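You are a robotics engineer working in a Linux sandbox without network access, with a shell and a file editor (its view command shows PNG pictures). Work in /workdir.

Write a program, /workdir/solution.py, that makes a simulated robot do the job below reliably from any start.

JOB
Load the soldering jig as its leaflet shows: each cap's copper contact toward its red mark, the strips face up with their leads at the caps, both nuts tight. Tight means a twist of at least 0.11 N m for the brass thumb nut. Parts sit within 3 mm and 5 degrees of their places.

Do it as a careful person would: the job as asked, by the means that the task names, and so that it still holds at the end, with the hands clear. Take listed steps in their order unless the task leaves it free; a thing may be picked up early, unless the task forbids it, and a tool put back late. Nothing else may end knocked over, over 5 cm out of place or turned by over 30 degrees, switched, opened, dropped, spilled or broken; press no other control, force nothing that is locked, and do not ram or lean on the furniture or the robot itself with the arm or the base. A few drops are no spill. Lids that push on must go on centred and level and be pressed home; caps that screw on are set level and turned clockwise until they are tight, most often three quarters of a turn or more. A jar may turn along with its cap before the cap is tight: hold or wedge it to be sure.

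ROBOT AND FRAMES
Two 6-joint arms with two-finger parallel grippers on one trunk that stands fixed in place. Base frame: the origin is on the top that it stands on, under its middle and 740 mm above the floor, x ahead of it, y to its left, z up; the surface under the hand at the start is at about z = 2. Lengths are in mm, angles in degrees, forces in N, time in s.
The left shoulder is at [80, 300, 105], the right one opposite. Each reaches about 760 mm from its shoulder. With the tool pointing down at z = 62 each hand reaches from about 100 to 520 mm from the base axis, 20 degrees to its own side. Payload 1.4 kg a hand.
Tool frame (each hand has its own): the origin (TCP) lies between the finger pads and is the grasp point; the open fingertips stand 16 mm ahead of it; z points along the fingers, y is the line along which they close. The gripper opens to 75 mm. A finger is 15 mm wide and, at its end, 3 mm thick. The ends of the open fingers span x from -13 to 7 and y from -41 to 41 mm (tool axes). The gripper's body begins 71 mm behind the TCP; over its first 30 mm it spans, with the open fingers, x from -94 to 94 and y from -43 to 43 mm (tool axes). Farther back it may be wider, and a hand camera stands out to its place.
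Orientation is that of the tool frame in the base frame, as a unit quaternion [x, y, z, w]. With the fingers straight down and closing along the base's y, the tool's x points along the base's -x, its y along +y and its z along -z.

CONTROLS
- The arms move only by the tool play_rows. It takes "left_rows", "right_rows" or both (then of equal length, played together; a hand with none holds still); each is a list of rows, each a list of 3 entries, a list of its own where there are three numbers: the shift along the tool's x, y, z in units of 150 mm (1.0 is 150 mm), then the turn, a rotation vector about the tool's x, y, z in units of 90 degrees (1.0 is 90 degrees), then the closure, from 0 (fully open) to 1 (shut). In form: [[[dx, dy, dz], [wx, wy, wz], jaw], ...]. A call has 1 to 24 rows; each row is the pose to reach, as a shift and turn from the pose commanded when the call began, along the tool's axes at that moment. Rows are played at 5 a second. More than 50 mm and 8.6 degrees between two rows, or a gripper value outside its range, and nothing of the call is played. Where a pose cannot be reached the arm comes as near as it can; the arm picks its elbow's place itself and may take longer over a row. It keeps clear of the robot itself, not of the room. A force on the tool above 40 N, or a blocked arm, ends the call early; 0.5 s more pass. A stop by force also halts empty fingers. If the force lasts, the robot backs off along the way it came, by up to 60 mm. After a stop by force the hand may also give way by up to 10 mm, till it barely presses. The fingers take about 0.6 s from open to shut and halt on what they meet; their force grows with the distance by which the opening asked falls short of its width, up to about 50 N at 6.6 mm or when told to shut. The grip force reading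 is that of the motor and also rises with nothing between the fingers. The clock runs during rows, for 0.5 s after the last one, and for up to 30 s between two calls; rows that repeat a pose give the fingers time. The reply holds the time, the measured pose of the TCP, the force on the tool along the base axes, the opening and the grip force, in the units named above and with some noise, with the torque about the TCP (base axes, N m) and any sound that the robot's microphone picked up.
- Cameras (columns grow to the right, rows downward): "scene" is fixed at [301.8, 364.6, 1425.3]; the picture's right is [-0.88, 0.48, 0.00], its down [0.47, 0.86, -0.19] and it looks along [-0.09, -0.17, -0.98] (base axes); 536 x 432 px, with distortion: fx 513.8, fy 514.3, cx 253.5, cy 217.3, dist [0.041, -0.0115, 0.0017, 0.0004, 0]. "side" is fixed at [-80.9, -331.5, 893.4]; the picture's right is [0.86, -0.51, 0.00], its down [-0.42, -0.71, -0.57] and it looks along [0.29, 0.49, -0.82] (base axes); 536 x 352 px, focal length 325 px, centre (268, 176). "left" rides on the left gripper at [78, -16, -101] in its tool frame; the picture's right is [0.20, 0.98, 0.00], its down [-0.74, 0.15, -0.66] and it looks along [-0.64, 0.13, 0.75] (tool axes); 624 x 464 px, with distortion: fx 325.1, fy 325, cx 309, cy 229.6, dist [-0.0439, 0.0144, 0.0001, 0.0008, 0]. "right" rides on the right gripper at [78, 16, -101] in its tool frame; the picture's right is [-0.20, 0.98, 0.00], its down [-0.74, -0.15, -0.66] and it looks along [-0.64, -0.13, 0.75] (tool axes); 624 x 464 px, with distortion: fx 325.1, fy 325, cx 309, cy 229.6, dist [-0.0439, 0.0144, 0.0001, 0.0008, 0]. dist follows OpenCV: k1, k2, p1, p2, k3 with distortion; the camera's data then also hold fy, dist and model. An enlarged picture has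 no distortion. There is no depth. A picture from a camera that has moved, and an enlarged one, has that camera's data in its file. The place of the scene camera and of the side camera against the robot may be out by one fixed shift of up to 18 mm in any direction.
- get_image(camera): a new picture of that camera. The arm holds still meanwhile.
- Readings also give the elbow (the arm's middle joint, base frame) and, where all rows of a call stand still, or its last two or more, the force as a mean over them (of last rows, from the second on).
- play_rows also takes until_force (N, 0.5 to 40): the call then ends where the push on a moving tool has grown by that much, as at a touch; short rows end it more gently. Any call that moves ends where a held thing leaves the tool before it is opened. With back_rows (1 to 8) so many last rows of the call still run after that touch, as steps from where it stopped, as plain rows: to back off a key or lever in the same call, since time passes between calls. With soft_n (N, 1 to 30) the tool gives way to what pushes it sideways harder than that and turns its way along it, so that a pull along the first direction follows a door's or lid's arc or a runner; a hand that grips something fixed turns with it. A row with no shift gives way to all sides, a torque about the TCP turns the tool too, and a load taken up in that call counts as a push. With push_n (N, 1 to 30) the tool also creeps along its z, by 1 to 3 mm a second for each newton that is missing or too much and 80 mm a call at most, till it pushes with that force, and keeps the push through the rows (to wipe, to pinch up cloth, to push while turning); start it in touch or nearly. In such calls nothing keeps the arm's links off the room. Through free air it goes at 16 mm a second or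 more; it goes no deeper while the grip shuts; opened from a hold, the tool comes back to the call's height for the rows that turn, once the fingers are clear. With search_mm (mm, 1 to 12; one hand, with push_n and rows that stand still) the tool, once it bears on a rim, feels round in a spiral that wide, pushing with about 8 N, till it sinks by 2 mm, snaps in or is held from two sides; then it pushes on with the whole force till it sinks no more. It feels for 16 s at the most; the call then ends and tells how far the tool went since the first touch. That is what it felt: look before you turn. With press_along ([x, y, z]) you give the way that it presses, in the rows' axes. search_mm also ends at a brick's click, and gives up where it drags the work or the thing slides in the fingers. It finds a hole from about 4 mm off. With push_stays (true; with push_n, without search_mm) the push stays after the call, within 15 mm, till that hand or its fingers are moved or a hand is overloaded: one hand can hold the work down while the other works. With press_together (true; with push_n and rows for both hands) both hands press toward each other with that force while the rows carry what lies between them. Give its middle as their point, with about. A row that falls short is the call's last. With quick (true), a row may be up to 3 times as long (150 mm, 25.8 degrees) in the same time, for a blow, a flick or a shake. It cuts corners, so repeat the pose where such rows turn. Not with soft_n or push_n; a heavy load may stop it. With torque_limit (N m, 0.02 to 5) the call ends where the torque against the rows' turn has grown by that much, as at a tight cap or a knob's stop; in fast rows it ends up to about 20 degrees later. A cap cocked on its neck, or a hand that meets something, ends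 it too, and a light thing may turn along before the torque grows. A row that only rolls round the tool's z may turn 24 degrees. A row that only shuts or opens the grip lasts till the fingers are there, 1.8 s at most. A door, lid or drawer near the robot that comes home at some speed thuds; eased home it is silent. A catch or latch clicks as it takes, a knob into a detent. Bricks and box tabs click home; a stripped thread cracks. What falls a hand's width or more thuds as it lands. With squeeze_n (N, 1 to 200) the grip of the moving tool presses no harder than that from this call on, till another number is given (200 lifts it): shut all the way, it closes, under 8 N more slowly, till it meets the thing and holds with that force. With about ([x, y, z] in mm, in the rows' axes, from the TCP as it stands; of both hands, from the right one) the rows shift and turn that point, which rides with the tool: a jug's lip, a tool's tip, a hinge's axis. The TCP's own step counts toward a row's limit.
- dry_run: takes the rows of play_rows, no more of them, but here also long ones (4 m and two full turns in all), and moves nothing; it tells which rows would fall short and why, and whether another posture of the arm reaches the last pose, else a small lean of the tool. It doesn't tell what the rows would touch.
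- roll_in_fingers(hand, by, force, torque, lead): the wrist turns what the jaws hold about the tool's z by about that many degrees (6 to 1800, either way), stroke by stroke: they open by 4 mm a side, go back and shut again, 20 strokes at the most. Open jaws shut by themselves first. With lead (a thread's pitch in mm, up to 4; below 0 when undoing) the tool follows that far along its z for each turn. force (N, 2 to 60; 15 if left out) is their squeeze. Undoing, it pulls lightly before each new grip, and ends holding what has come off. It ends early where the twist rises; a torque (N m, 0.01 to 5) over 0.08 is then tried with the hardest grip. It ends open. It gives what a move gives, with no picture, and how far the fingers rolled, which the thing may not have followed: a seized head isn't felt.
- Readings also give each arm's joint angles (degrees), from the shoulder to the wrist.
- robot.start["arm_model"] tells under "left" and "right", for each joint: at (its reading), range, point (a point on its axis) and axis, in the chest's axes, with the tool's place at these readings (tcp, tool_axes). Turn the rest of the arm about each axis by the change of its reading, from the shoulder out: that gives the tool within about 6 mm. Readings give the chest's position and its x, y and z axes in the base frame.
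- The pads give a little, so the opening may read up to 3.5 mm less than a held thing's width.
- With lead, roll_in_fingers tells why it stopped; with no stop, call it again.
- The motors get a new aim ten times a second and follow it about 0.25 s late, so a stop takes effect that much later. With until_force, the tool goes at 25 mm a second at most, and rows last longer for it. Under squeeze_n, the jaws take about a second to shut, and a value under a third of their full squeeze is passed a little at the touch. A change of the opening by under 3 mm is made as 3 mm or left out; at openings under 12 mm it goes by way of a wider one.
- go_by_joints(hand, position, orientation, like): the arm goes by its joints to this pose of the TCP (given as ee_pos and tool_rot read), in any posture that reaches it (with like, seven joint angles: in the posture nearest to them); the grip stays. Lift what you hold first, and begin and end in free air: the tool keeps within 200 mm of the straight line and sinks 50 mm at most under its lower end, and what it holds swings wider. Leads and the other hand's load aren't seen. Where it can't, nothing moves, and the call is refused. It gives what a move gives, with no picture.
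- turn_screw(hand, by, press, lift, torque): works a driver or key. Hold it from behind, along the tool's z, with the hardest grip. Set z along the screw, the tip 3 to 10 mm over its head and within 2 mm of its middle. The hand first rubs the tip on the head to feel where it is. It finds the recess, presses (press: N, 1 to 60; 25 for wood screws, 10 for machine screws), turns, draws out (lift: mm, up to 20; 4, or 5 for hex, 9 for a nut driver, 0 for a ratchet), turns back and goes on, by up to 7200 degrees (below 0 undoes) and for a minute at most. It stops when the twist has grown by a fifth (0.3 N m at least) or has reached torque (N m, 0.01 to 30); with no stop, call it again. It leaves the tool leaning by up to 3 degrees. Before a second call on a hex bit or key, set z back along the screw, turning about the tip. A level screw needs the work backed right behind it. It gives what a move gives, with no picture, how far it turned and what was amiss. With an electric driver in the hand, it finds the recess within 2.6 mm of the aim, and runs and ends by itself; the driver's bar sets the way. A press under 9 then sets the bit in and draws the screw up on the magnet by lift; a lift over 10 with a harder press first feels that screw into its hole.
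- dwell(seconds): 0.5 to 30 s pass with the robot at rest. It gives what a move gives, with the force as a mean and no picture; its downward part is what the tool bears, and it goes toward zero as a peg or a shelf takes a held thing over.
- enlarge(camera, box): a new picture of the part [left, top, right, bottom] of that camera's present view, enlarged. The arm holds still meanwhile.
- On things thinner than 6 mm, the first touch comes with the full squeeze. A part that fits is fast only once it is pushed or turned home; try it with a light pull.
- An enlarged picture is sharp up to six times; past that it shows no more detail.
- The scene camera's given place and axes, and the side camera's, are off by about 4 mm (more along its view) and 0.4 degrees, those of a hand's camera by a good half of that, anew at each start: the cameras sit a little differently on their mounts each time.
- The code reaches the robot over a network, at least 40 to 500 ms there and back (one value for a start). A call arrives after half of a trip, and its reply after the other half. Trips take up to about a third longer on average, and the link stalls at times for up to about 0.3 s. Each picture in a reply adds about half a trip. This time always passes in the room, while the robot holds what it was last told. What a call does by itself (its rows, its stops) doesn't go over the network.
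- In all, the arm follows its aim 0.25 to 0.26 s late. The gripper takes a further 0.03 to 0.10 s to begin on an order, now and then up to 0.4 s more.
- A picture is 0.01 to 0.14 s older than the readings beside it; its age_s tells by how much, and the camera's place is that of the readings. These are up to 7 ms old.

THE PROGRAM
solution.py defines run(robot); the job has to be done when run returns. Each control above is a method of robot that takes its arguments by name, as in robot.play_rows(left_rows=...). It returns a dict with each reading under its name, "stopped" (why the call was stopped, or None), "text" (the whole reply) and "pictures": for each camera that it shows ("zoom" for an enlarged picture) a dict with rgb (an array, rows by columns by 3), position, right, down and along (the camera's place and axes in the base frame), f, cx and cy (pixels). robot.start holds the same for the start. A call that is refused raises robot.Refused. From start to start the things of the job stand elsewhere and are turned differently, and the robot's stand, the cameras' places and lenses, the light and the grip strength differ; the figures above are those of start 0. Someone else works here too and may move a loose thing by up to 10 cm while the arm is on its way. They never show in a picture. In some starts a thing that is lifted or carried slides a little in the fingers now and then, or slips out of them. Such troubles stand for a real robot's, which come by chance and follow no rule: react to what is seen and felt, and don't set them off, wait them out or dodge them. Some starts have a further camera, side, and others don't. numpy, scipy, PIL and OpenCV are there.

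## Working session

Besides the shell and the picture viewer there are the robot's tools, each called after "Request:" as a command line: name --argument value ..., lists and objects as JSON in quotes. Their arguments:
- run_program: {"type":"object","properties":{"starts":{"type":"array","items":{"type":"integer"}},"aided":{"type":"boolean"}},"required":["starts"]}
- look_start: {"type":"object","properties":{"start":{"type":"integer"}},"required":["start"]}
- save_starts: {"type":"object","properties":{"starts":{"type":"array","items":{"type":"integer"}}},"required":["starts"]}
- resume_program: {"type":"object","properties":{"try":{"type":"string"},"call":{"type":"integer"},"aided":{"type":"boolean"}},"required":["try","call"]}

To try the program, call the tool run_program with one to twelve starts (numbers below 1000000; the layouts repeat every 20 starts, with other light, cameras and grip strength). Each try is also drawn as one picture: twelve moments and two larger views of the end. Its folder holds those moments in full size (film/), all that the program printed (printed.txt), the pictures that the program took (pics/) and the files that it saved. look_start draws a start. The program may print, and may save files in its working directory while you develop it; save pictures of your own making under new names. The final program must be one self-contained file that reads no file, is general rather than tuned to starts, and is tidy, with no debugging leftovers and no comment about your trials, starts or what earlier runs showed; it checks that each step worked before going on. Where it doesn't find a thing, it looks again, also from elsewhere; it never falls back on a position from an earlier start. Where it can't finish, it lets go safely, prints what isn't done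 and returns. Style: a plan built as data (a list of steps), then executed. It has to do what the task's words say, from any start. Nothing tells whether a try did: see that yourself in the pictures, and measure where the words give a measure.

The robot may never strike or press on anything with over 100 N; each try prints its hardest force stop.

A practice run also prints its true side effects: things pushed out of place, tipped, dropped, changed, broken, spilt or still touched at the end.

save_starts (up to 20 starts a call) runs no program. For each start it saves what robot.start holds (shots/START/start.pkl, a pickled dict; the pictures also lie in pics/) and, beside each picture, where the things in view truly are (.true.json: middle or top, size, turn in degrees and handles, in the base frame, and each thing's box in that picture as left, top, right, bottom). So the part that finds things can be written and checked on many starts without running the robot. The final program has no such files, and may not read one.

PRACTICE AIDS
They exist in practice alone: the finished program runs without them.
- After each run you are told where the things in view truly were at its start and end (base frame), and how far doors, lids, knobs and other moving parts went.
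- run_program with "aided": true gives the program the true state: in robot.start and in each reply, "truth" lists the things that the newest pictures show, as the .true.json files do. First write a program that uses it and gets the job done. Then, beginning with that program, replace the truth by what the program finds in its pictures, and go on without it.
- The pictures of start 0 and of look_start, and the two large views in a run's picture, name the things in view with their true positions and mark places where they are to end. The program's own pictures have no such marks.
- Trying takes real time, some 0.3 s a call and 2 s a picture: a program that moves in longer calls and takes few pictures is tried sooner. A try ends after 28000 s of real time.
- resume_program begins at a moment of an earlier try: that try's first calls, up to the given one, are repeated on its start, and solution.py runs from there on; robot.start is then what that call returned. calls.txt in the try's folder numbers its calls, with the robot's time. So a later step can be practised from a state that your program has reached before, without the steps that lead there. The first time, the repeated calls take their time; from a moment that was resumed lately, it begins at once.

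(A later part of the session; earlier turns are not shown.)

```bash
cd /workdir && cat src/7_skills.py
```

```text
# ------------------------------------------------------------------------------ skills

HAND_SPREAD = np.repeat((3, .6), 3)         # of a calibrated hand about its expected pose
HELD_SPREAD = (4, .4, 2, 1, 4, 1)           # of a part in the fingers, in the hand's axes
SWAY = np.array([.5, 1, 1, 0, -1, -1, -.5, 0])
NUDGES = ((0, 0), (0, 0), (.9, 0), (-.9, 0), (0, .9), (0, -.9))     # for each try at a seat
ASIDE, BEHIND = (105, 200), (140, 330)      # behind the bench an arm hides nothing from above
SNUG, TIGHT = .1, .2                        # N m on a nut; the job asks for 0.11


class Worker:
    """The two arms at the bench. One works at a time while the other is parked."""

    def __init__(self, robot):
        self.robot, self.bench = robot, Bench(robot)
        self.arms = [Arm(robot, side) for side in SIDES]
        self.parked = set()

    # ---- getting about

    def swing_out(self, arm, *places):
        """Draw the arm in and swing it out to its own side, through places (azimuth, radius)."""
        arm.set_out()
        drawn_in = hand_at_rest(arm.side, np.clip(arm.joints[0], -45, 45), 200, 130)
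        route = [] if abs(arm.joints[0]) > 90 else [arm.calibration.joints(drawn_in)]
        if route and self.bench.leaflet is not None:
            route = route_to(arm, drawn_in, self.bench.room(), round(arm.width))
        rests = [hand_at_rest(arm.side, azimuth * SIDES[arm.side], radius, 130) for azimuth, radius in places]
        arm.follow(route + [joints_for(arm.side, T) for T in rests], rest=1)

    def park(self, arm):
        if arm not in self.parked:
            self.swing_out(arm, ASIDE, BEHIND)
            arm.forget_aim()
            self.parked.add(arm)

    def park_all(self):
        for arm in self.arms:
            self.park(arm)

    def travel(self, arm, hand, move=None, **options):
        """Park the other arm and go to a pose."""
        self.park(next(other for other in self.arms if other is not arm))
        self.go(arm, hand, move, **options)

    def go(self, arm, hand, move=None, **options):
        """Go to a pose by a clear route; with a move, its part is in the fingers."""
        if arm in self.parked:
            self.parked.remove(arm)
            self.swing_out(arm, ASIDE)
        arm.set_out()
        room, load = self.bench.room(move and move.part), move and (move.part.kind, move.hold)
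        arm.follow(route_to(arm, hand, room, round(arm.width), load, **options))

    def withdraw(self):
        """Let go, lift and park whichever hand is at work."""
        for arm in self.arms:
            if arm not in self.parked:
                with contextlib.suppress(Trouble):
                    arm.set_opening(min(arm.width + 10, FULL_OPENING))
                    arm.lift(30)
                self.park(arm)

    # ---- looking about

    def safe_views(self, arm, xs, ys, marks):
        """Hand poses high over the mat, with their joints and the marks that each one shows."""
        room, picture = self.bench.room(), arm.look()
        for x, y, yaw, pitch in itertools.product(xs, ys, range(-150, 181, 30), (-15, 15)):
            hand = self.bench.jig @ hand_pose((x, y, 115), yaw, pitch)
            joints, picture.pose = arm.calibration.joints(hand), hand @ arm.mount
            if joint_margin(joints) > 5 and room.gap(arm_cloud(arm, joints, FULL_OPENING)) > 30:
                yield hand, joints, picture.shows(marks) & (norm(marks - picture.eye, axis=1) < 380)

    def sight_jig(self, arm, picture, calibrated=True):
        """Correct the hand's pose, and with it the picture's, by where the jig shows."""
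        hand, jig, (solids, others) = arm.hand, self.bench.jig, self.bench.landmarks()
        find = functools.partial(locate, [picture], solids, others=others, pivot=hand)
        fit = find(jig, HAND_SPREAD, reaches=NEAR) if calibrated else Fit(jig)
        if not fit.good(.58, 140):
            if calibrated:
                fit = find(jig, 2 * HAND_SPREAD, search=12, reaches=FAR)
            else:
                widely = dict(spread=6 * HAND_SPREAD, search=30, turns=(-6, -2, 2, 6), reaches=FAR)
                fit = max((find(jig @ flat(y=y), **widely) for y in range(-45, 46, 15)), key=Fit.score)
                fit = best_lane([picture], solids, fit, 6 * HAND_SPREAD, others, hand)
            if not fit.good(.65, 300):
                note("    jig NOT seen", (jig @ inv(fit.pose) @ hand - hand)[:3, 3], turn_of(jig @ inv(fit.pose)), fit.share, fit.matched)  #DBG
                return
        note("    jig seen", (jig @ inv(fit.pose) @ hand - hand)[:3, 3], turn_of(jig @ inv(fit.pose)), fit.share, fit.matched)  #DBG
        arm.calibration.learn(arm.joints, jig @ inv(fit.pose) @ hand)
        picture.pose = arm.hand @ arm.mount

    def calibrate(self, arm):
        """Sight the jig in postures that differ as much as they can."""
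        marks = apply(self.bench.jig, [(x, y, 20) for x in (-20, 45, 175) for y in range(-130, 131, 26)])
        views = [(hand, joints * (2, 1, 1, 1, 1, .6)) for hand, joints, shown
                 in self.safe_views(arm, (-60, 20, 100), range(-260, 261, 65), marks) if shown.mean() > .45]
        note("    views", len(views))  #DBG
        sightings, used = arm.calibration.sightings, []
        while views and len(used) < 12 and len(sightings) < 5:
            middle = np.mean([posture for _, posture in views], 0)
            novelty = [min((norm(posture - other) for other in used), default=-norm(posture - middle))
                       for _, posture in views]
            hand, posture = views.pop(int(np.argmax(novelty)))
            used.append(posture)
            with contextlib.suppress(NoWay):
                self.travel(arm, hand, heights=(115, 140))
                self.sight_jig(arm, arm.look(), calibrated=False)
        if len(sightings) < 4:
            raise Trouble(f"the {arm.side} camera could not make out the jig")

    def take_stock(self, kinds=()):
        """Check the seats of these kinds, and look afresh for all parts that are not in theirs."""
        self.park_all()
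        self.bench.inspect(kinds)
        self.bench.survey([kind for kind in KINDS if self.bench.free_seats(kind)])

    def search(self, kind):
        """Look for missing parts with the hands' cameras, first where the scene camera is blind."""
        bench = self.bench
        marks = apply(bench.jig, grid(*(range(*ends, 30) for ends in bench.AREA), [10]))
        eye = bench.overview.eye
        blind = first_hits([(LEAFLET, bench.leaflet)], eye, marks - eye)[1] < 1
        worth = np.where(blind | ~bench.overview.shows(marks), 5., 1)
        views = [(arm, hand, shown) for arm in self.arms for hand, _, shown
                 in self.safe_views(arm, range(-60, 341, 80), range(-450, 451, 100), marks)]
        for _ in range(12):
            arm, hand, shown = max(views, key=lambda view: worth @ view[2])
            worth[shown] /= 20
            with contextlib.suppress(NoWay):
                arm.set_opening(FULL_OPENING)
                self.travel(arm, hand, heights=(115, 140))
                picture = arm.look()
                bench.spot(kind, [picture], functools.partial(arm.look_closer, picture))
            if bench.loose(kind) or not bench.missing(kind):
                return
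        raise Trouble(f"a {kind.name} was not found")

    # ---- taking

    def views(self, arm, picture, part):
        """The pictures from the hand that measure a part best."""
        if part.kind.family in (PLATES, BARS):
            return [picture]
        long = part.kind.family is STRIPS
        middle = apply(arm.hand, (15, 0, 0)) if long else part.pose[:3, 3]
        close = arm.look_closer(picture, middle + [(x, y, 0) for x in span(42) for y in span(42)])
        return [picture, close] if long else [close]

    def look_at(self, arm, part, roughly):
        """Measure a lying part with the hand's camera.

        The bar's ends, and a nut on its rim, are made out only by the scene camera.
        """
        if part.kind is NUTS_ON_RIM:
            return
        kind, picture, others = part.kind, arm.look(), self.bench.bodies(part)
        pictures = [picture] if roughly else self.views(arm, picture, part)
        search, turns = (20, (-6, 0, 6)) if roughly else (4, (0,))
        for spread in (LEVEL_SPREAD, LEANING_SPREAD) if kind.lies_level(part.pose) else (LEANING_SPREAD,):
            fit = measure(pictures, part, spread, others, search, turns)
            if kind.family is PLATES and roughly:
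                fit = best_lane(pictures, kind.solids, fit, spread, others)
            if fit.good():
                break
        change = inv(part.pose) @ fit.pose
        note("    looked", kind.name, change[:3, 3], turn_of(change), fit.share, fit.matched)  #DBG
        if kind is BARS:
            fit.pose = fit.pose @ flat(y=-change[1, 3])
        if not fit.good() or (abs(change[0, 3]) > 6 if kind is BARS else norm(change[:2, 3]) > 25):
            raise Trouble(f"the {kind.name} is not where it was")
        if kind.alike == ANY_YAW:
            fit.pose = fit.pose @ flat(yaw=-yaw_of(change))
        part.pose = levelled(fit.pose) if spread is LEVEL_SPREAD else fit.pose

    def fetch(self, move):
        """Take a part and lift it."""
        arm, grip, part, kind = move.arm, move.grip, move.part, move.part.kind
        part.pose, room = move.origin, self.bench.room(part)

        def over(height):
            return arm.within_reach(raised(part.pose @ grip.hand, kind.height - grip.hand[2, 3] + height))

        near = arm.calibration.joints(over(12))
        arm.set_opening(max([grip.opening] + [opening for opening in (40, 55, FULL_OPENING)
                                              if room.gap(arm_cloud(arm, near, opening)) > 5]))
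        self.travel(arm, over(25))
        self.look_at(arm, part, roughly=True)
        change = inv(move.origin) @ part.pose
        if norm(change[:2, 3]) > 6 or abs(yaw_of(change)) > 10:
            if strain(arm, part.pose @ grip.hand, grip.opening, room) == np.inf:
                raise Trouble(f"the {kind.name} lies otherwise than it did")
            self.travel(arm, over(25))
        arm.line(over(12))
        self.look_at(arm, part, roughly=False)
        grasp = part.pose @ grip.hand
        arm.set_opening(grip.opening)
        arm.settle(over(6), 1.5)
        arm.line(grasp, step=4)
        note("    at grasp", (inv(grasp) @ arm.hand)[:3, 3], turn_of(inv(grasp) @ arm.hand), arm.force)  #DBG
        short = (arm.hand - grasp)[2, 3]
        if short > 2 and arm.force[2] < 7:
            arm.line(raised(grasp, 1 - short))
        if (arm.hand - grasp)[2, 3] > 3:
            raise Trouble(f"the fingers met something beside the {kind.name}")
        if grip.grounded:
            arm.touch_down(6, .8, 3)
        arm.set_opening(0, kind.squeeze)
        note("    gripped", arm.width, arm.reply[f"{arm.side}_finger_force"], (inv(grasp) @ arm.hand)[:3, 3], turn_of(inv(grasp) @ arm.hand))  #DBG
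        move.check_grip()
        move.hold = inv(arm.hand) @ part.pose
        move.hold[1, 3] = inv(grip.hand)[1, 3]
        engaged = any(kind.overlap(part.pose, self.bench.jig @ T) for T in kind.seats)
        part.seat = None
        arm.lift(15 + kind.entry * engaged, 5)
        move.check_grip()

    # ---- placing

    def look_held(self, move):
        """Measure the hand against the jig, and the part in the hand."""
        arm, part, others = move.arm, move.part, self.bench.bodies(move.part)
        move.check_grip()
        picture = arm.look()
        part.pose = arm.hand @ move.hold
        self.sight_jig(arm, picture)
        hand = arm.hand
        part.pose = hand @ move.hold
        pictures = self.views(arm, picture, part)
        if part.kind is BARS:
            above = self.bench.scene(apply(part.pose, BARS.corners(15)))
            part.pose = part.pose @ flat(y=shift_of_holes(above, part.pose))
            above.cover(arm_cloud(arm, arm.joints, round(arm.width)))
            pictures.append(above)
        fit = measure(pictures, part, HELD_SPREAD, others, 0 if part.kind is BARS else 4, pivot=hand)
        note("    held", (inv(hand) @ fit.pose @ inv(move.hold))[:3, 3], turn_of(inv(hand) @ fit.pose @ inv(move.hold)), fit.share, fit.matched)  #DBG
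        if not fit.good(.25 if part.kind is NUTS else .35, part.kind.edges):
            raise Trouble(f"the {part.kind.name} is not in the fingers as it was taken")
        part.pose, move.hold = fit.pose, inv(hand) @ fit.pose

    def line_up(self, move, place):
        """Bring the held part to a pose in free air, by sight."""
        move.arm.line(move.hand_at(raised(place, 1.5)))
        self.look_held(move)
        move.arm.settle(move.hand_at(place), 1.2, move.part.kind.reach / 2)

    def feel_rim(self, move, place):
        """Touch the part down at a known height, which settles how far it is from the camera."""
        arm, kind = move.arm, move.part.kind
        self.line_up(move, raised(place, 3))
        hand = arm.touch_down(13)
        if hand is None:
            raise Trouble("the jig was not felt where it was seen")
        seen, eye = hand @ move.hold, (hand @ arm.mount)[:3, 3]
        nearest = np.clip(apply(inv(seen), eye)[0], *span(np.ptp(footprint(kind.solids)) / 2))
        ray = apply(seen, (nearest, 0, 0)) - eye
        felt = pose(ray * (place - seen)[2, 3] / ray[2]) @ seen
        note("    rim", (seen - place)[:3, 3], turn_of(inv(place) @ seen), arm.force)  #DBG
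        move.hold = inv(hand) @ (levelled(felt) if kind is STRIPS else felt)

    def enter_recess(self, move, goal):
        """Set the part in tipped, slide its low edge to the wall and lay it level."""
        arm, kind = move.arm, move.part.kind
        _, lead, angle = best_tip(arm, kind, move.goal, move.grip, self.bench.room(move.part))
        along, tilt = np.cross(UP, lead), functools.partial(tipped, kind, goal, lead)
        self.feel_rim(move, pose(kind.entry * UP - 3.5 * lead) @ goal)
        arm.settle(move.hand_at(tilt(angle, 1.8, 4)), 1.2, kind.reach / 2)
        steps = [(tilt(angle, 1.8, above), 0 * UP) for above in (2.7, 1.3, 0)]
        if kind is STRIPS:
            # Toward the caps first: the other way, a lead could drop behind a cap and drag it round.
            steps += [(tilt(angle, 1.8), -push * goal[:3, 0] - 2 * UP) for push in 3.5 * SWAY]
        steps += [(tilt(angle), push * lead - 1.5 * UP) for push in (0, 1, 2, 3, 3)]
        steps += [(tilt(angle * t), 3 * lead - 2 * UP) for t in np.linspace(1, 0, 7)]
        steps += [(goal, push * way - 2.5 * UP) for way in (along, lead) for push in 2 * SWAY]
        arm.press([(move.hand_at(T), force) for T, force in steps + [(goal, -4 * UP)]], rest=3)
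        off = inv(goal) @ arm.unloaded_hand @ move.hold
        note("    entered", lead, angle, off[:3, 3], turn_of(off), arm.force, dev_truth(kind, goal))  #DBG
        return off[2, 3] < .1

    def enter_pins(self, move, goal):
        """Lower the part over its pins or studs, swaying it if it lands on top of them."""
        arm, kind = move.arm, move.part.kind
        self.line_up(move, raised(goal, kind.entry + 3))
        hand = arm.touch_down(10, 1.5)
        if hand is not None:
            note("    blocked", (inv(goal) @ hand @ move.hold)[:3, 3], arm.force, dev_truth(kind, goal))  #DBG
            arm.press([(hand, push * way - 2.5 * UP) for way in np.eye(3)[:2] for push in 2 * SWAY])
            if arm.touch_down(5, 1.5) is not None:
                return False
        self.look_held(move)
        off = inv(goal) @ move.part.pose
        note("    engaged", off[:3, 3], turn_of(off), arm.force, dev_truth(kind, goal))  #DBG
        if off[2, 3] > kind.entry - 3.5 or tilt_of(off) > 1.3 + 40 / kind.reach:
            return False
        arm.line(raised(arm.hand, min(0, 3 - off[2, 3])), step=3)
        hand = arm.touch_down(9)
        note("    landed", None if hand is None else (inv(goal) @ hand @ move.hold)[:3, 3], arm.force, dev_truth(kind, goal))  #DBG
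        height = -np.inf if hand is None else (hand @ move.hold - goal)[2, 3]
        if kind is NUTS and height < -5:
            move.part.kind = UPTURNED_NUTS
            raise Trouble("the nut finds no thread, so it is upside down")
        return height < 3

    def seat(self, move):
        arm, kind = move.arm, move.part.kind
        self.travel(arm, move.hand_at(raised(move.goal, kind.entry + 14)), move)
        enter = self.enter_recess if kind.tip else self.enter_pins
        for nudge in NUDGES:
            if enter(move, flat(*nudge) @ move.goal):
                move.part.seat = move.seat
                return self.let_go(move, move.goal)
            arm.lift((move.goal - arm.hand @ move.hold)[2, 3] + kind.entry + 6, 3)
        raise Trouble(f"the {kind.name} did not go into its place")

    def hand_over(self, move):
        """Hold an upturned part out sideways for the other hand, which takes it from the far side."""
        giver, part = move.arm, move.part
        _, meeting, onward = best_handover(self.bench, self.arms, giver, part.kind, move.grip)
        receiver, catch = onward.arm, onward.grip
        self.travel(giver, move.hand_at(meeting), move)
        giver.settle(move.hand_at(meeting), 2)
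        move.check_grip()
        part.pose, grasp = meeting, onward.origin @ catch.hand
        receiver.set_opening(catch.opening)
        self.go(receiver, grasp @ DRAWN_BACK)
        receiver.settle(grasp @ flat(z=-25), 2)
        receiver.line(grasp, step=4)
        dev_look(self, "before catch", part.kind, meeting)  #DBG
        receiver.set_opening(0, part.kind.squeeze)
        note("    caught", receiver.width, (inv(grasp) @ receiver.hand)[:3, 3], receiver.force, giver.force)  #DBG
        if not catch.holds(receiver):
            receiver.set_opening(catch.opening)
            receiver.line(grasp @ DRAWN_BACK)
            raise Trouble(f"the {receiver.side} hand missed the {part.kind.name}")
        giver.set_opening(move.grip.opening)
        part.kind, part.pose = part.kind.becomes, onward.origin
        move.arm, move.grip, move.hold = receiver, catch, inv(catch.hand)
        move.origin = move.goal = onward.goal
        giver.line(giver.within_reach(giver.hand @ DRAWN_BACK))

    def set_down(self, move, place):
        self.travel(move.arm, move.hand_at(raised(place, 16)), move)
        move.check_grip()
        move.arm.settle(move.hand_at(raised(place, 7)), 2)
        move.arm.touch_down(14, 1.5, 2 if tilt_of(place) > 45 else 5)     # a push would roll it back
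        self.let_go(move, place)

    def let_go(self, move, place):
        move.part.pose, move.hold = place, None
        move.arm.set_opening(move.grip.opening)
        move.arm.lift(move.part.kind.height - move.grip.hand[2, 3] + 12)

    def back_out(self, move):
        """After a mishap: put back what is still held, and take the hand away."""
        if move.hold is not None and move.arm.width > 2:
            try:
                move.arm.lift(15 + move.part.kind.entry)
                self.set_down(move, move.origin)
            except Trouble:
                if move.hold is not None and move.arm.width > 2:
                    move.arm.touch_down(90, 3)
        if move.hold is not None:
            self.bench.parts.remove(move.part)
        self.withdraw()

    # ---- turning

    def reach_into_jig(self, arm, hand, opening):
        """Put open fingers around a part that is in its seat."""
        arm.set_opening(opening)
        self.travel(arm, raised(hand, 22))
        self.sight_jig(arm, arm.look())
        arm.settle(raised(hand, 12), 1.5)
        arm.line(hand, step=4)

    def turn_back(self, cap, yaw):
        """Turn a cap in its pocket from this yaw to its proper one."""
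        seen = cap.pose @ flat(yaw=yaw)
        arm, grip = best_turn(self.bench, self.arms, cap, seen)
        self.reach_into_jig(arm, seen @ grip.hand, grip.opening)
        arm.set_opening(0, 12)
        if not grip.holds(arm):
            raise Trouble("the fingers missed the cap")
        arm.line(cap.pose @ grip.hand)
        arm.set_opening(grip.opening)
        arm.lift(22)

    def stroke(self, arm, nut, yaws, squeeze, twist):
        """Turn the nut through the yaws and go back open.

        Gives the angle at which the nut withstood the twist, or infinity if it never did.
        """
        def route(yaws):
            return [arm.calibration.joints(screw_pose(nut, yaw)) for yaw in yaws]

        arm.set_opening(0, squeeze)
        if not NUTS.grips[0].holds(arm):
            raise Trouble("the fingers missed the nut")
        start, withstood = yaw_of(arm.hand), False
        before = arm.torque[2]  #DBG
        try:
            arm.follow(route(yaws[1:]), rest=1, torque_limit=twist)
        except Stopped:
            withstood = "torque" in (arm.reply["stopped"] or "")
            if not withstood:
                raise
        turned = (start - yaw_of(arm.hand) + 90) % 360 - 90
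        note("    stroke", twist, turned, withstood, (arm.hand - screw_pose(nut, 0))[:3, 3], arm.width, arm.force, before, arm.torque[2], nut.pose[2, 3], dev_truth(NUTS, nut.pose))  #DBG
        nut.pose[2, 3] = max(BAR_TOP, nut.pose[2, 3] - THREAD_LEAD * turned / 360)
        arm.set_opening(SCREW_OPENING)
        arm.restore_aim()
        arm.follow(route(np.linspace(yaws[0] - turned, yaws[0], int(abs(turned) / 7) + 2)))
        return turned if withstood else np.inf
```

```bash
cd /workdir && cat src/8_run.py && cat src/1_geom.py && cat src/2_shapes.py
```

```text
# ------------------------------------------------------------------------------- steps

TRIES = 40      # carries at the most in one step


def get_ready(worker):
    """Find the jig, the leaflet and the parts, and calibrate both arms."""
    for arm in worker.arms:
        worker.swing_out(arm, ASIDE)
        arm.find_fingertips()
        worker.park(arm)
    worker.bench.find_jig()
    worker.bench.find_leaflet()
    worker.take_stock()
    for arm in worker.arms[::-1]:
        worker.calibrate(arm)


def carry(worker, move):
    """Make a move; whether it went as planned."""
    kind = move.part.kind
    note("move", kind.name, move.seat, move.arm.side, move.cost, apply(inv(worker.bench.jig), move.origin[:3, 3]), tilt_of(move.origin), "to", apply(inv(worker.bench.jig), move.goal[:3, 3]), move.grip.width, move.grip.hand[2, :2])  #DBG
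    try:
        worker.fetch(move)
        if move.seat is not None:
            worker.seat(move)
        elif tilt_of(move.goal) < 45:
            worker.set_down(move, move.goal)
        elif kind.catches:
            worker.hand_over(move)
            worker.set_down(move, move.goal)
        else:
            worker.set_down(move, move.goal)
            move.part.kind, move.part.pose = kind.becomes, move.goal @ inv(kind.roll)
        return True
    except (Trouble, worker.robot.Refused) as trouble:
        print(f"Trying again: {trouble}")
        note("TROUBLE", kind.name, trouble, level=0)  #DBG
        worker.back_out(move)
        return False


def load(worker, *kinds):
    """Fill every seat of these kinds, each of which lies on those before it."""
    bench, failures, planned, stuck = worker.bench, [], False, 0
    for _ in range(TRIES):
        if not planned:
            worker.take_stock(kinds)
        kind = next((kind for kind in kinds if bench.free_seats(kind)), None)
        if kind is None:
            return
        covering = bench.on_jig(kinds[kinds.index(kind) + 1:])[-1:]
        if not covering and not bench.loose(kind):
            worker.search(kind)
        odd = covering or [part for part in bench.loose(kind) if part.kind.becomes]
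        bench.berth = 0 if stuck else BERTH
        move = best_move(bench, worker.arms, odd[0].kind if odd else kind, failures, covering)
        stuck = 0 if move else stuck + 1
        if stuck > 3:
            raise Trouble(f"no {kind.name} can be brought to its place")
        done = move and carry(worker, move)
        bench.berth = BERTH
        if move and not done:
            failures.append(move)
        planned = done and not odd and bench.loose(kind)
        checkpoint(worker, kind.name)  #DBG
    raise Trouble("too many tries failed")


def straighten_caps(worker):
    """Turn back any cap that the leads of its strip have dragged round."""
    for cap in worker.bench.seated(CAPS):
        for tries_left in (3, 2, 1, 0):
            worker.park_all()
            yaw = yaw_of(inv(cap.pose) @ worker.bench.sight_seated(cap)[1].pose)
            if abs(yaw) < CAP_PLAY:
                break
            if not tries_left:
                raise Trouble("a cap stays turned")
            note("TROUBLE cap turned", yaw, level=0)  #DBG
            try:
                worker.turn_back(cap, yaw)
            except (Trouble, worker.robot.Refused) as trouble:
                print(f"Trying again: {trouble}")
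                worker.withdraw()


def run_near(worker, arm, nut, yaws):
    """Turn the nut to just above the bar, which would tip if one end were pressed alone."""
    for _ in range(int(3500 / np.ptp(yaws))):
        remaining = (nut.pose[2, 3] - BAR_TOP - .4) * 360 / THREAD_LEAD
        if remaining < 15:
            return
        worker.stroke(arm, nut, yaws[yaws[0] - yaws < remaining], 20, SNUG)
    raise Trouble("a nut does not turn freely")


def run_down(worker, arm, nut, yaws):
    """Turn the nut until it bears on the bar."""
    for _ in range(int(3500 / np.ptp(yaws))):
        if worker.stroke(arm, nut, yaws, 20, SNUG) < np.inf and nut.pose[2, 3] < BAR_TOP + 1.5:
            return
    raise Trouble("a nut does not come down on the bar")


def tighten(worker, arm, nut, yaws):
    """Turn slowly with the hardest grip, until the nut withstands the twist at once or thrice in a row."""
    withstood = 0
    for attempt in range(16):
        turned = worker.stroke(arm, nut, yaws[0] - .8 * np.arange(22), 200, TIGHT)
        withstood = withstood + 1 if turned < np.inf else 0
        if turned < 4 or withstood == 3:
            return
        if attempt % 4 == 3 and not withstood:
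            run_down(worker, arm, nut, yaws)
    raise Trouble("a nut does not get tight")


def screw(worker, seat, *stages):
    """Take hold of a nut on its stud and go through the stages, anew if the hand is disturbed."""
    nut = next(part for part in worker.bench.seated(NUTS) if part.seat == seat)
    for tries_left in (2, 1, 0):
        try:
            arm, yaws = best_stroke(worker.bench, worker.arms, nut)
            worker.reach_into_jig(arm, screw_pose(nut, yaws[0]), SCREW_OPENING)
            for stage in stages:
                stage(worker, arm, nut, yaws)
            return arm.lift(22)
        except (Trouble, worker.robot.Refused) as trouble:
            note("TROUBLE nut", trouble, level=0)  #DBG
            if not tries_left:
                raise
            print(f"Trying again: {trouble}")
            worker.withdraw()


def check_all(worker):
    worker.park_all()
    worker.bench.inspect(KINDS)
    for kind in KINDS:
        if worker.bench.free_seats(kind):
            raise Trouble(f"a {kind.name} is not seen in its place")


PLAN = [
    ("find the parts and calibrate", get_ready),
    ("set the caps in their pockets", load, CAPS),
    ("lay the keeper plate on its pins", load, CAPS, PLATES),
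    ("lay the strips in their slots", load, STRIPS),
    ("see that the caps still face their marks", straighten_caps),
    ("lay the pressure bar on its studs", load, STRIPS, BARS),
    ("put the nuts on the studs", load, STRIPS, BARS, NUTS),
    ("run the left nut down close to the bar", screw, 0, run_near),
    ("run the right nut down onto the bar", screw, 1, run_down),
    ("run the left nut down and tighten it", screw, 0, run_down, tighten),
    ("tighten the right nut", screw, 1, tighten),
    ("try the left nut again", screw, 0, tighten),
    ("draw the hands back and check the loaded jig", check_all),
]


def run(robot):
    worker = Worker(robot)
    for done, (name, step, *arguments) in enumerate(PLAN):
        try:
            step(worker, *arguments)
        except (Trouble, robot.Refused) as trouble:
            print(f"Stopped: {trouble}. Not done:", "; ".join(entry[0] for entry in PLAN[done:]))
            with contextlib.suppress(Trouble, robot.Refused):
                worker.withdraw()
            return
        print("Done:", name)
"""Load the soldering jig: caps, keeper plate, strips, pressure bar and nuts.

The scene camera gives the layout. Each arm calibrates itself on the jig with its own
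camera, and every part is measured again before it is taken, while it is held and after
it is let go. Lengths are in mm, angles in degrees, poses are 4 x 4 matrices.
"""
import contextlib
import functools
import itertools
import math
from dataclasses import dataclass, replace

import cv2
import numpy as np
from numpy.linalg import inv, norm
from scipy.optimize import least_squares
from scipy.spatial.transform import Rotation


class Trouble(Exception):
    """A step did not go as planned."""


class NoWay(Trouble):
    """A move was not begun, since nothing leads there safely."""


class Stopped(Trouble):
    """The robot ended a move early."""


# ---------------------------------------------------------------------------- geometry

UP = np.array([0., 0, 1])


def pose(shift=(0, 0, 0), turn=(0, 0, 0)):
    T = np.eye(4)
    T[:3, :3] = cv2.Rodrigues(np.radians(np.asarray(turn, float)))[0]
    T[:3, 3] = shift
    return T


def flat(x=0, y=0, z=0, yaw=0):
    return pose((x, y, z), (0, 0, yaw))


def raised(T, height):
    return flat(z=height) @ T


def turn_of(T):
    return np.degrees(Rotation.from_matrix(T[:3, :3]).as_rotvec())


def yaw_of(T):
    return math.degrees(math.atan2(T[1, 0], T[0, 0]))


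def tilt_of(T):
    return math.degrees(math.acos(min(1, T[2, 2])))


def levelled(T):
    return flat(*T[:3, 3], yaw_of(T))


def apply(T, points):
    return np.asarray(points, float) @ T[:3, :3].T + T[:3, 3]


def unit(v):
    return v / (norm(v, axis=-1, keepdims=True) + 1e-9)


def grid(xs, ys, zs):
    return np.array(list(itertools.product(xs, ys, zs)), float)


def rings(*radii):
    return np.array([(r * math.cos(a), r * math.sin(a), 0) for r in radii for a in np.arange(0, 6.2, .26)])


def hand_pose(tip, yaw=0, pitch=0, lean=0):
    """Fingers down, camera toward -x before the yaw; a positive pitch lowers the camera."""
    return (flat(*tip, yaw) @ pose(turn=(0, -pitch, 0)) @ pose(turn=(lean, 0, 0))
            @ np.diag([-1., 1, -1, 1]))


# ------------------------------------------------------------------------------ shapes

COLOURS = dict(
    mat=(58, 85, 65), table=(135, 120, 115), wood=(144, 102, 61), rail=(80, 45, 34),
    red=(155, 35, 29), black=(39, 35, 34), steel=(160, 135, 132), blue=(36, 68, 135),
    copper=(115, 62, 48), navy=(22, 44, 92), white=(195, 180, 178), led=(190, 170, 80),
    yellow=(180, 125, 32), brass=(170, 105, 42), knurl=(55, 62, 18), hole=(35, 28, 12),
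    paper=(190, 180, 170), dim_brass=(95, 58, 20), backing=(110, 50, 36))
LOG_COLOURS = {name: np.log(np.array(rgb) + 12.) for name, rgb in COLOURS.items()}
# Things lie on the mat or on the table, and brass mirrors either the light or the gripper.
LOOKS = (dict(LOG_COLOURS, ground=LOG_COLOURS["mat"]),
         dict(LOG_COLOURS, ground=LOG_COLOURS["table"], brass=LOG_COLOURS["dim_brass"]))


@dataclass
class Solid:
    """An upright box (half sizes) or cylinder (radius), perhaps with round holes."""
    colour: str
    centre: tuple
    half: tuple
    radius: float
    z: tuple
    holes: tuple = ()
    sharp: bool = True      # whether its outline is good for measuring

    def shifted(self, shift):
        return replace(self, centre=self.centre + shift[:2], z=self.z + shift[2])

    def upturned(self, height):
        """The solid after half a turn about y that keeps a model of this height in its place."""
        return replace(self, centre=np.multiply(self.centre, (-1, 1)), z=height - np.flip(self.z),
                       holes=[(-x, y, radius) for x, y, radius in self.holes])

    def padded(self, margin):
        return replace(self, radius=self.radius + margin, z=np.add(self.z, span(margin)))


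def box(colour, x, y, z, **more):
    return Solid(colour, (sum(x) / 2, sum(y) / 2), (abs(x[1] - x[0]) / 2, abs(y[1] - y[0]) / 2),
                 0, z, **more)


def disc(colour, x, y, radius, z, **more):
    return Solid(colour, (x, y), (0, 0), radius, z, **more)


def span(half, middle=0):
    return middle - half, middle + half


def footprint(solids):
    """Length and width of a model's main body."""
    return 2 * (np.array(solids[0].half) + solids[0].radius)


# The jig's origin is on the table under its middle pocket; the red marks are toward -x.
LANE_PITCH = 52
LANES = [LANE_PITCH * i for i in (2, 1, 0, -1, -2)]
MAT_TOP, BOARD_TOP, RACK_TOP, RAIL_TOP, PIN_TOP, STUD_TOP = 2, 14, 24, 25, 33, 57.7
BAR_TOP, THREAD_TOP, THREAD_LEAD = 40.6, 46.2, 1.
PIN_Y, STUD_X, STUD_Y = 138, 54, 135
TEETH = np.reshape([124.1, *(y + s * 5.5 for y in LANES for s in (1, -1)), -124.1], (-1, 2))
JIG = [
    box("wood", (-39.8, 201.5), span(159.8), (MAT_TOP, BOARD_TOP)),
    box("rail", (-29.2, 25), span(150), (BOARD_TOP, 16.4), holes=[(0, y, 21.35) for y in LANES]),
    box("rail", (25, 63.8), span(146), (BOARD_TOP, RAIL_TOP)),
    box("rail", (164.2, 185.8), span(132), (BOARD_TOP, RAIL_TOP)),
    box("black", (28.4, 29.6), span(124.1), (RAIL_TOP, 27.7)),
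    box("black", (180.4, 183.9), span(124.1), (RAIL_TOP, 27.7)),
    box("paper", (189, 199), span(100), (BOARD_TOP, 14.1), sharp=False),
    *(box("black", x, y, (RAIL_TOP, 27)) for x in ((29.6, 40), (168, 180.4)) for y in TEETH),
    *(box("red", (-37.1, -31.1), span(5, y), (BOARD_TOP, 14.1)) for y in LANES),
    *(disc("steel", 0, s * PIN_Y, 2.5, (16.4, PIN_TOP), sharp=False) for s in (1, -1)),
    *(disc("steel", STUD_X, s * STUD_Y, 3, (RAIL_TOP, STUD_TOP), sharp=False) for s in (1, -1))]

# Each part has its origin in its underside and, in its seat, the axes of the jig.
CAP = [
    disc("blue", 0, 0, 20.9, (0, 1.7)),
    disc("blue", 0, 0, 19.9, (1.7, 3.5)),
    box("navy", span(6.3), span(13), (1.7, 12.25), sharp=False),
    box("blue", span(6.3), span(13), (12.25, 12.3)),
    disc("navy", 0, 0, 17.8, (3.5, 3.55), sharp=False),
    box("copper", (-14.5, -9.6), span(6.1), (3.9, 4.2)),
    box("steel", (13.8, 14.5), (-8.2, .7), (4, 4.3)),
    *(box("copper", (s * .1, s * 3), (-s * 9.35, -s * 13.3), (12.3, 12.35)) for s in (1, -1))]
PLATE = [
    box("steel", (-36, 22), span(148), (0, 1.5),
        holes=[(0, y, 17.35) for y in LANES] + [(0, s * PIN_Y, 3.55) for s in (1, -1)]),
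    box("black", (-34.2, -24.2), span(29.6), (1.5, 21.5))]
UPTURNED_CAP = [s.upturned(12.3) for s in CAP[:3]]
UPTURNED_PLATE = [s.upturned(21.5) for s in PLATE]
STRIP = [
    box("white", span(75), span(5.32), (1.55, 1.6)),
    *(disc("led", x, 0, 1.3, (2.2, 2.3)) for x in (-30, -8, 14, 36, 58)),
    box("red", (-100, -76), (-8, -5), (3, 4), sharp=False),
    box("black", (-100, -76), (5, 8), (3, 4), sharp=False)]
UPTURNED_STRIP = [replace(STRIP[0], colour="backing")]
BAR = [
    box("yellow", span(7), span(147), (0, 14)),
    *(disc("hole", 0, s * STUD_Y, 3.6, (14, 14.05)) for s in (1, -1))]
NUT = [
    disc("knurl", 0, 0, 12.7, (0, 12.9), sharp=False),
    disc("brass", 0, 0, 12.6, (12.9, 13)),
    disc("hole", 0, 0, 3.2, (13, 13.05))]
HELD_NUT = [disc("hole", 0, 0, 12.8, (4, 12.6))]      # its top mirrors the gripper
UPTURNED_NUT = [*(s.shifted(-4 * UP) for s in NUT[:2]), NUT[2]]
# On its rim a nut has its collar toward x. The wheel is its true shape, the boxes a rough one.
NUT_ON_RIM = [box("knurl", span(4.5), span(12.7), (0, 22)), box("brass", span(4.5), span(11), (22, 26))]
WHEEL = [disc("brass", 0, 0, 12.6, span(4.4)),
         *(disc("knurl", 0, 0, 12.7, span(.05, z)) for z in span(4.45))]
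WHEEL_ON_RIM = pose(12.7 * UP, (0, 90, 0))
RACK = [
    box("wood", (-64, 57), span(80), (MAT_TOP, 8)),
    *(box("wood", span(4, x), span(76), (8, RACK_TOP)) for x in (-51, 45))]

# The leaflet stands like a tent; its origin is the middle of its front foot.
LEAFLET_WIDTH, LEAFLET_DEPTH, LEAFLET_HEIGHT, LEAFLET_RIDGE = 420, 193, 265, 135
LEAFLET, LEAFLET_CORE = (
    [box("paper", (LEAFLET_RIDGE * i / 12 - margin, LEAFLET_DEPTH + margin),
         span(LEAFLET_WIDTH / 2 + margin + 2), (0, LEAFLET_HEIGHT * (i + 1) / 12 + margin - 3))
     for i in range(12)] for margin in (8, -15))
# Keep-out zones: the robot's own post and feet, and all that stands beyond the jig's mat.
ROBOT = [disc("black", 0, 0, 50, (0, 900)), *(disc("black", 60, s * 300, 55, (0, 170)) for s in (1, -1))]
NEIGHBOURS = [
    box("black", (195, 500), (483, 900), (0, 102)),
    box("black", (-15, 500), (-500, -900), (0, 40)),
    box("black", (10, 500), (-680, -900), (0, 170)),
    box("black", (240, 500), (-490, -900), (0, 275)),
    box("black", (470, 600), span(900), (0, 900))]
```

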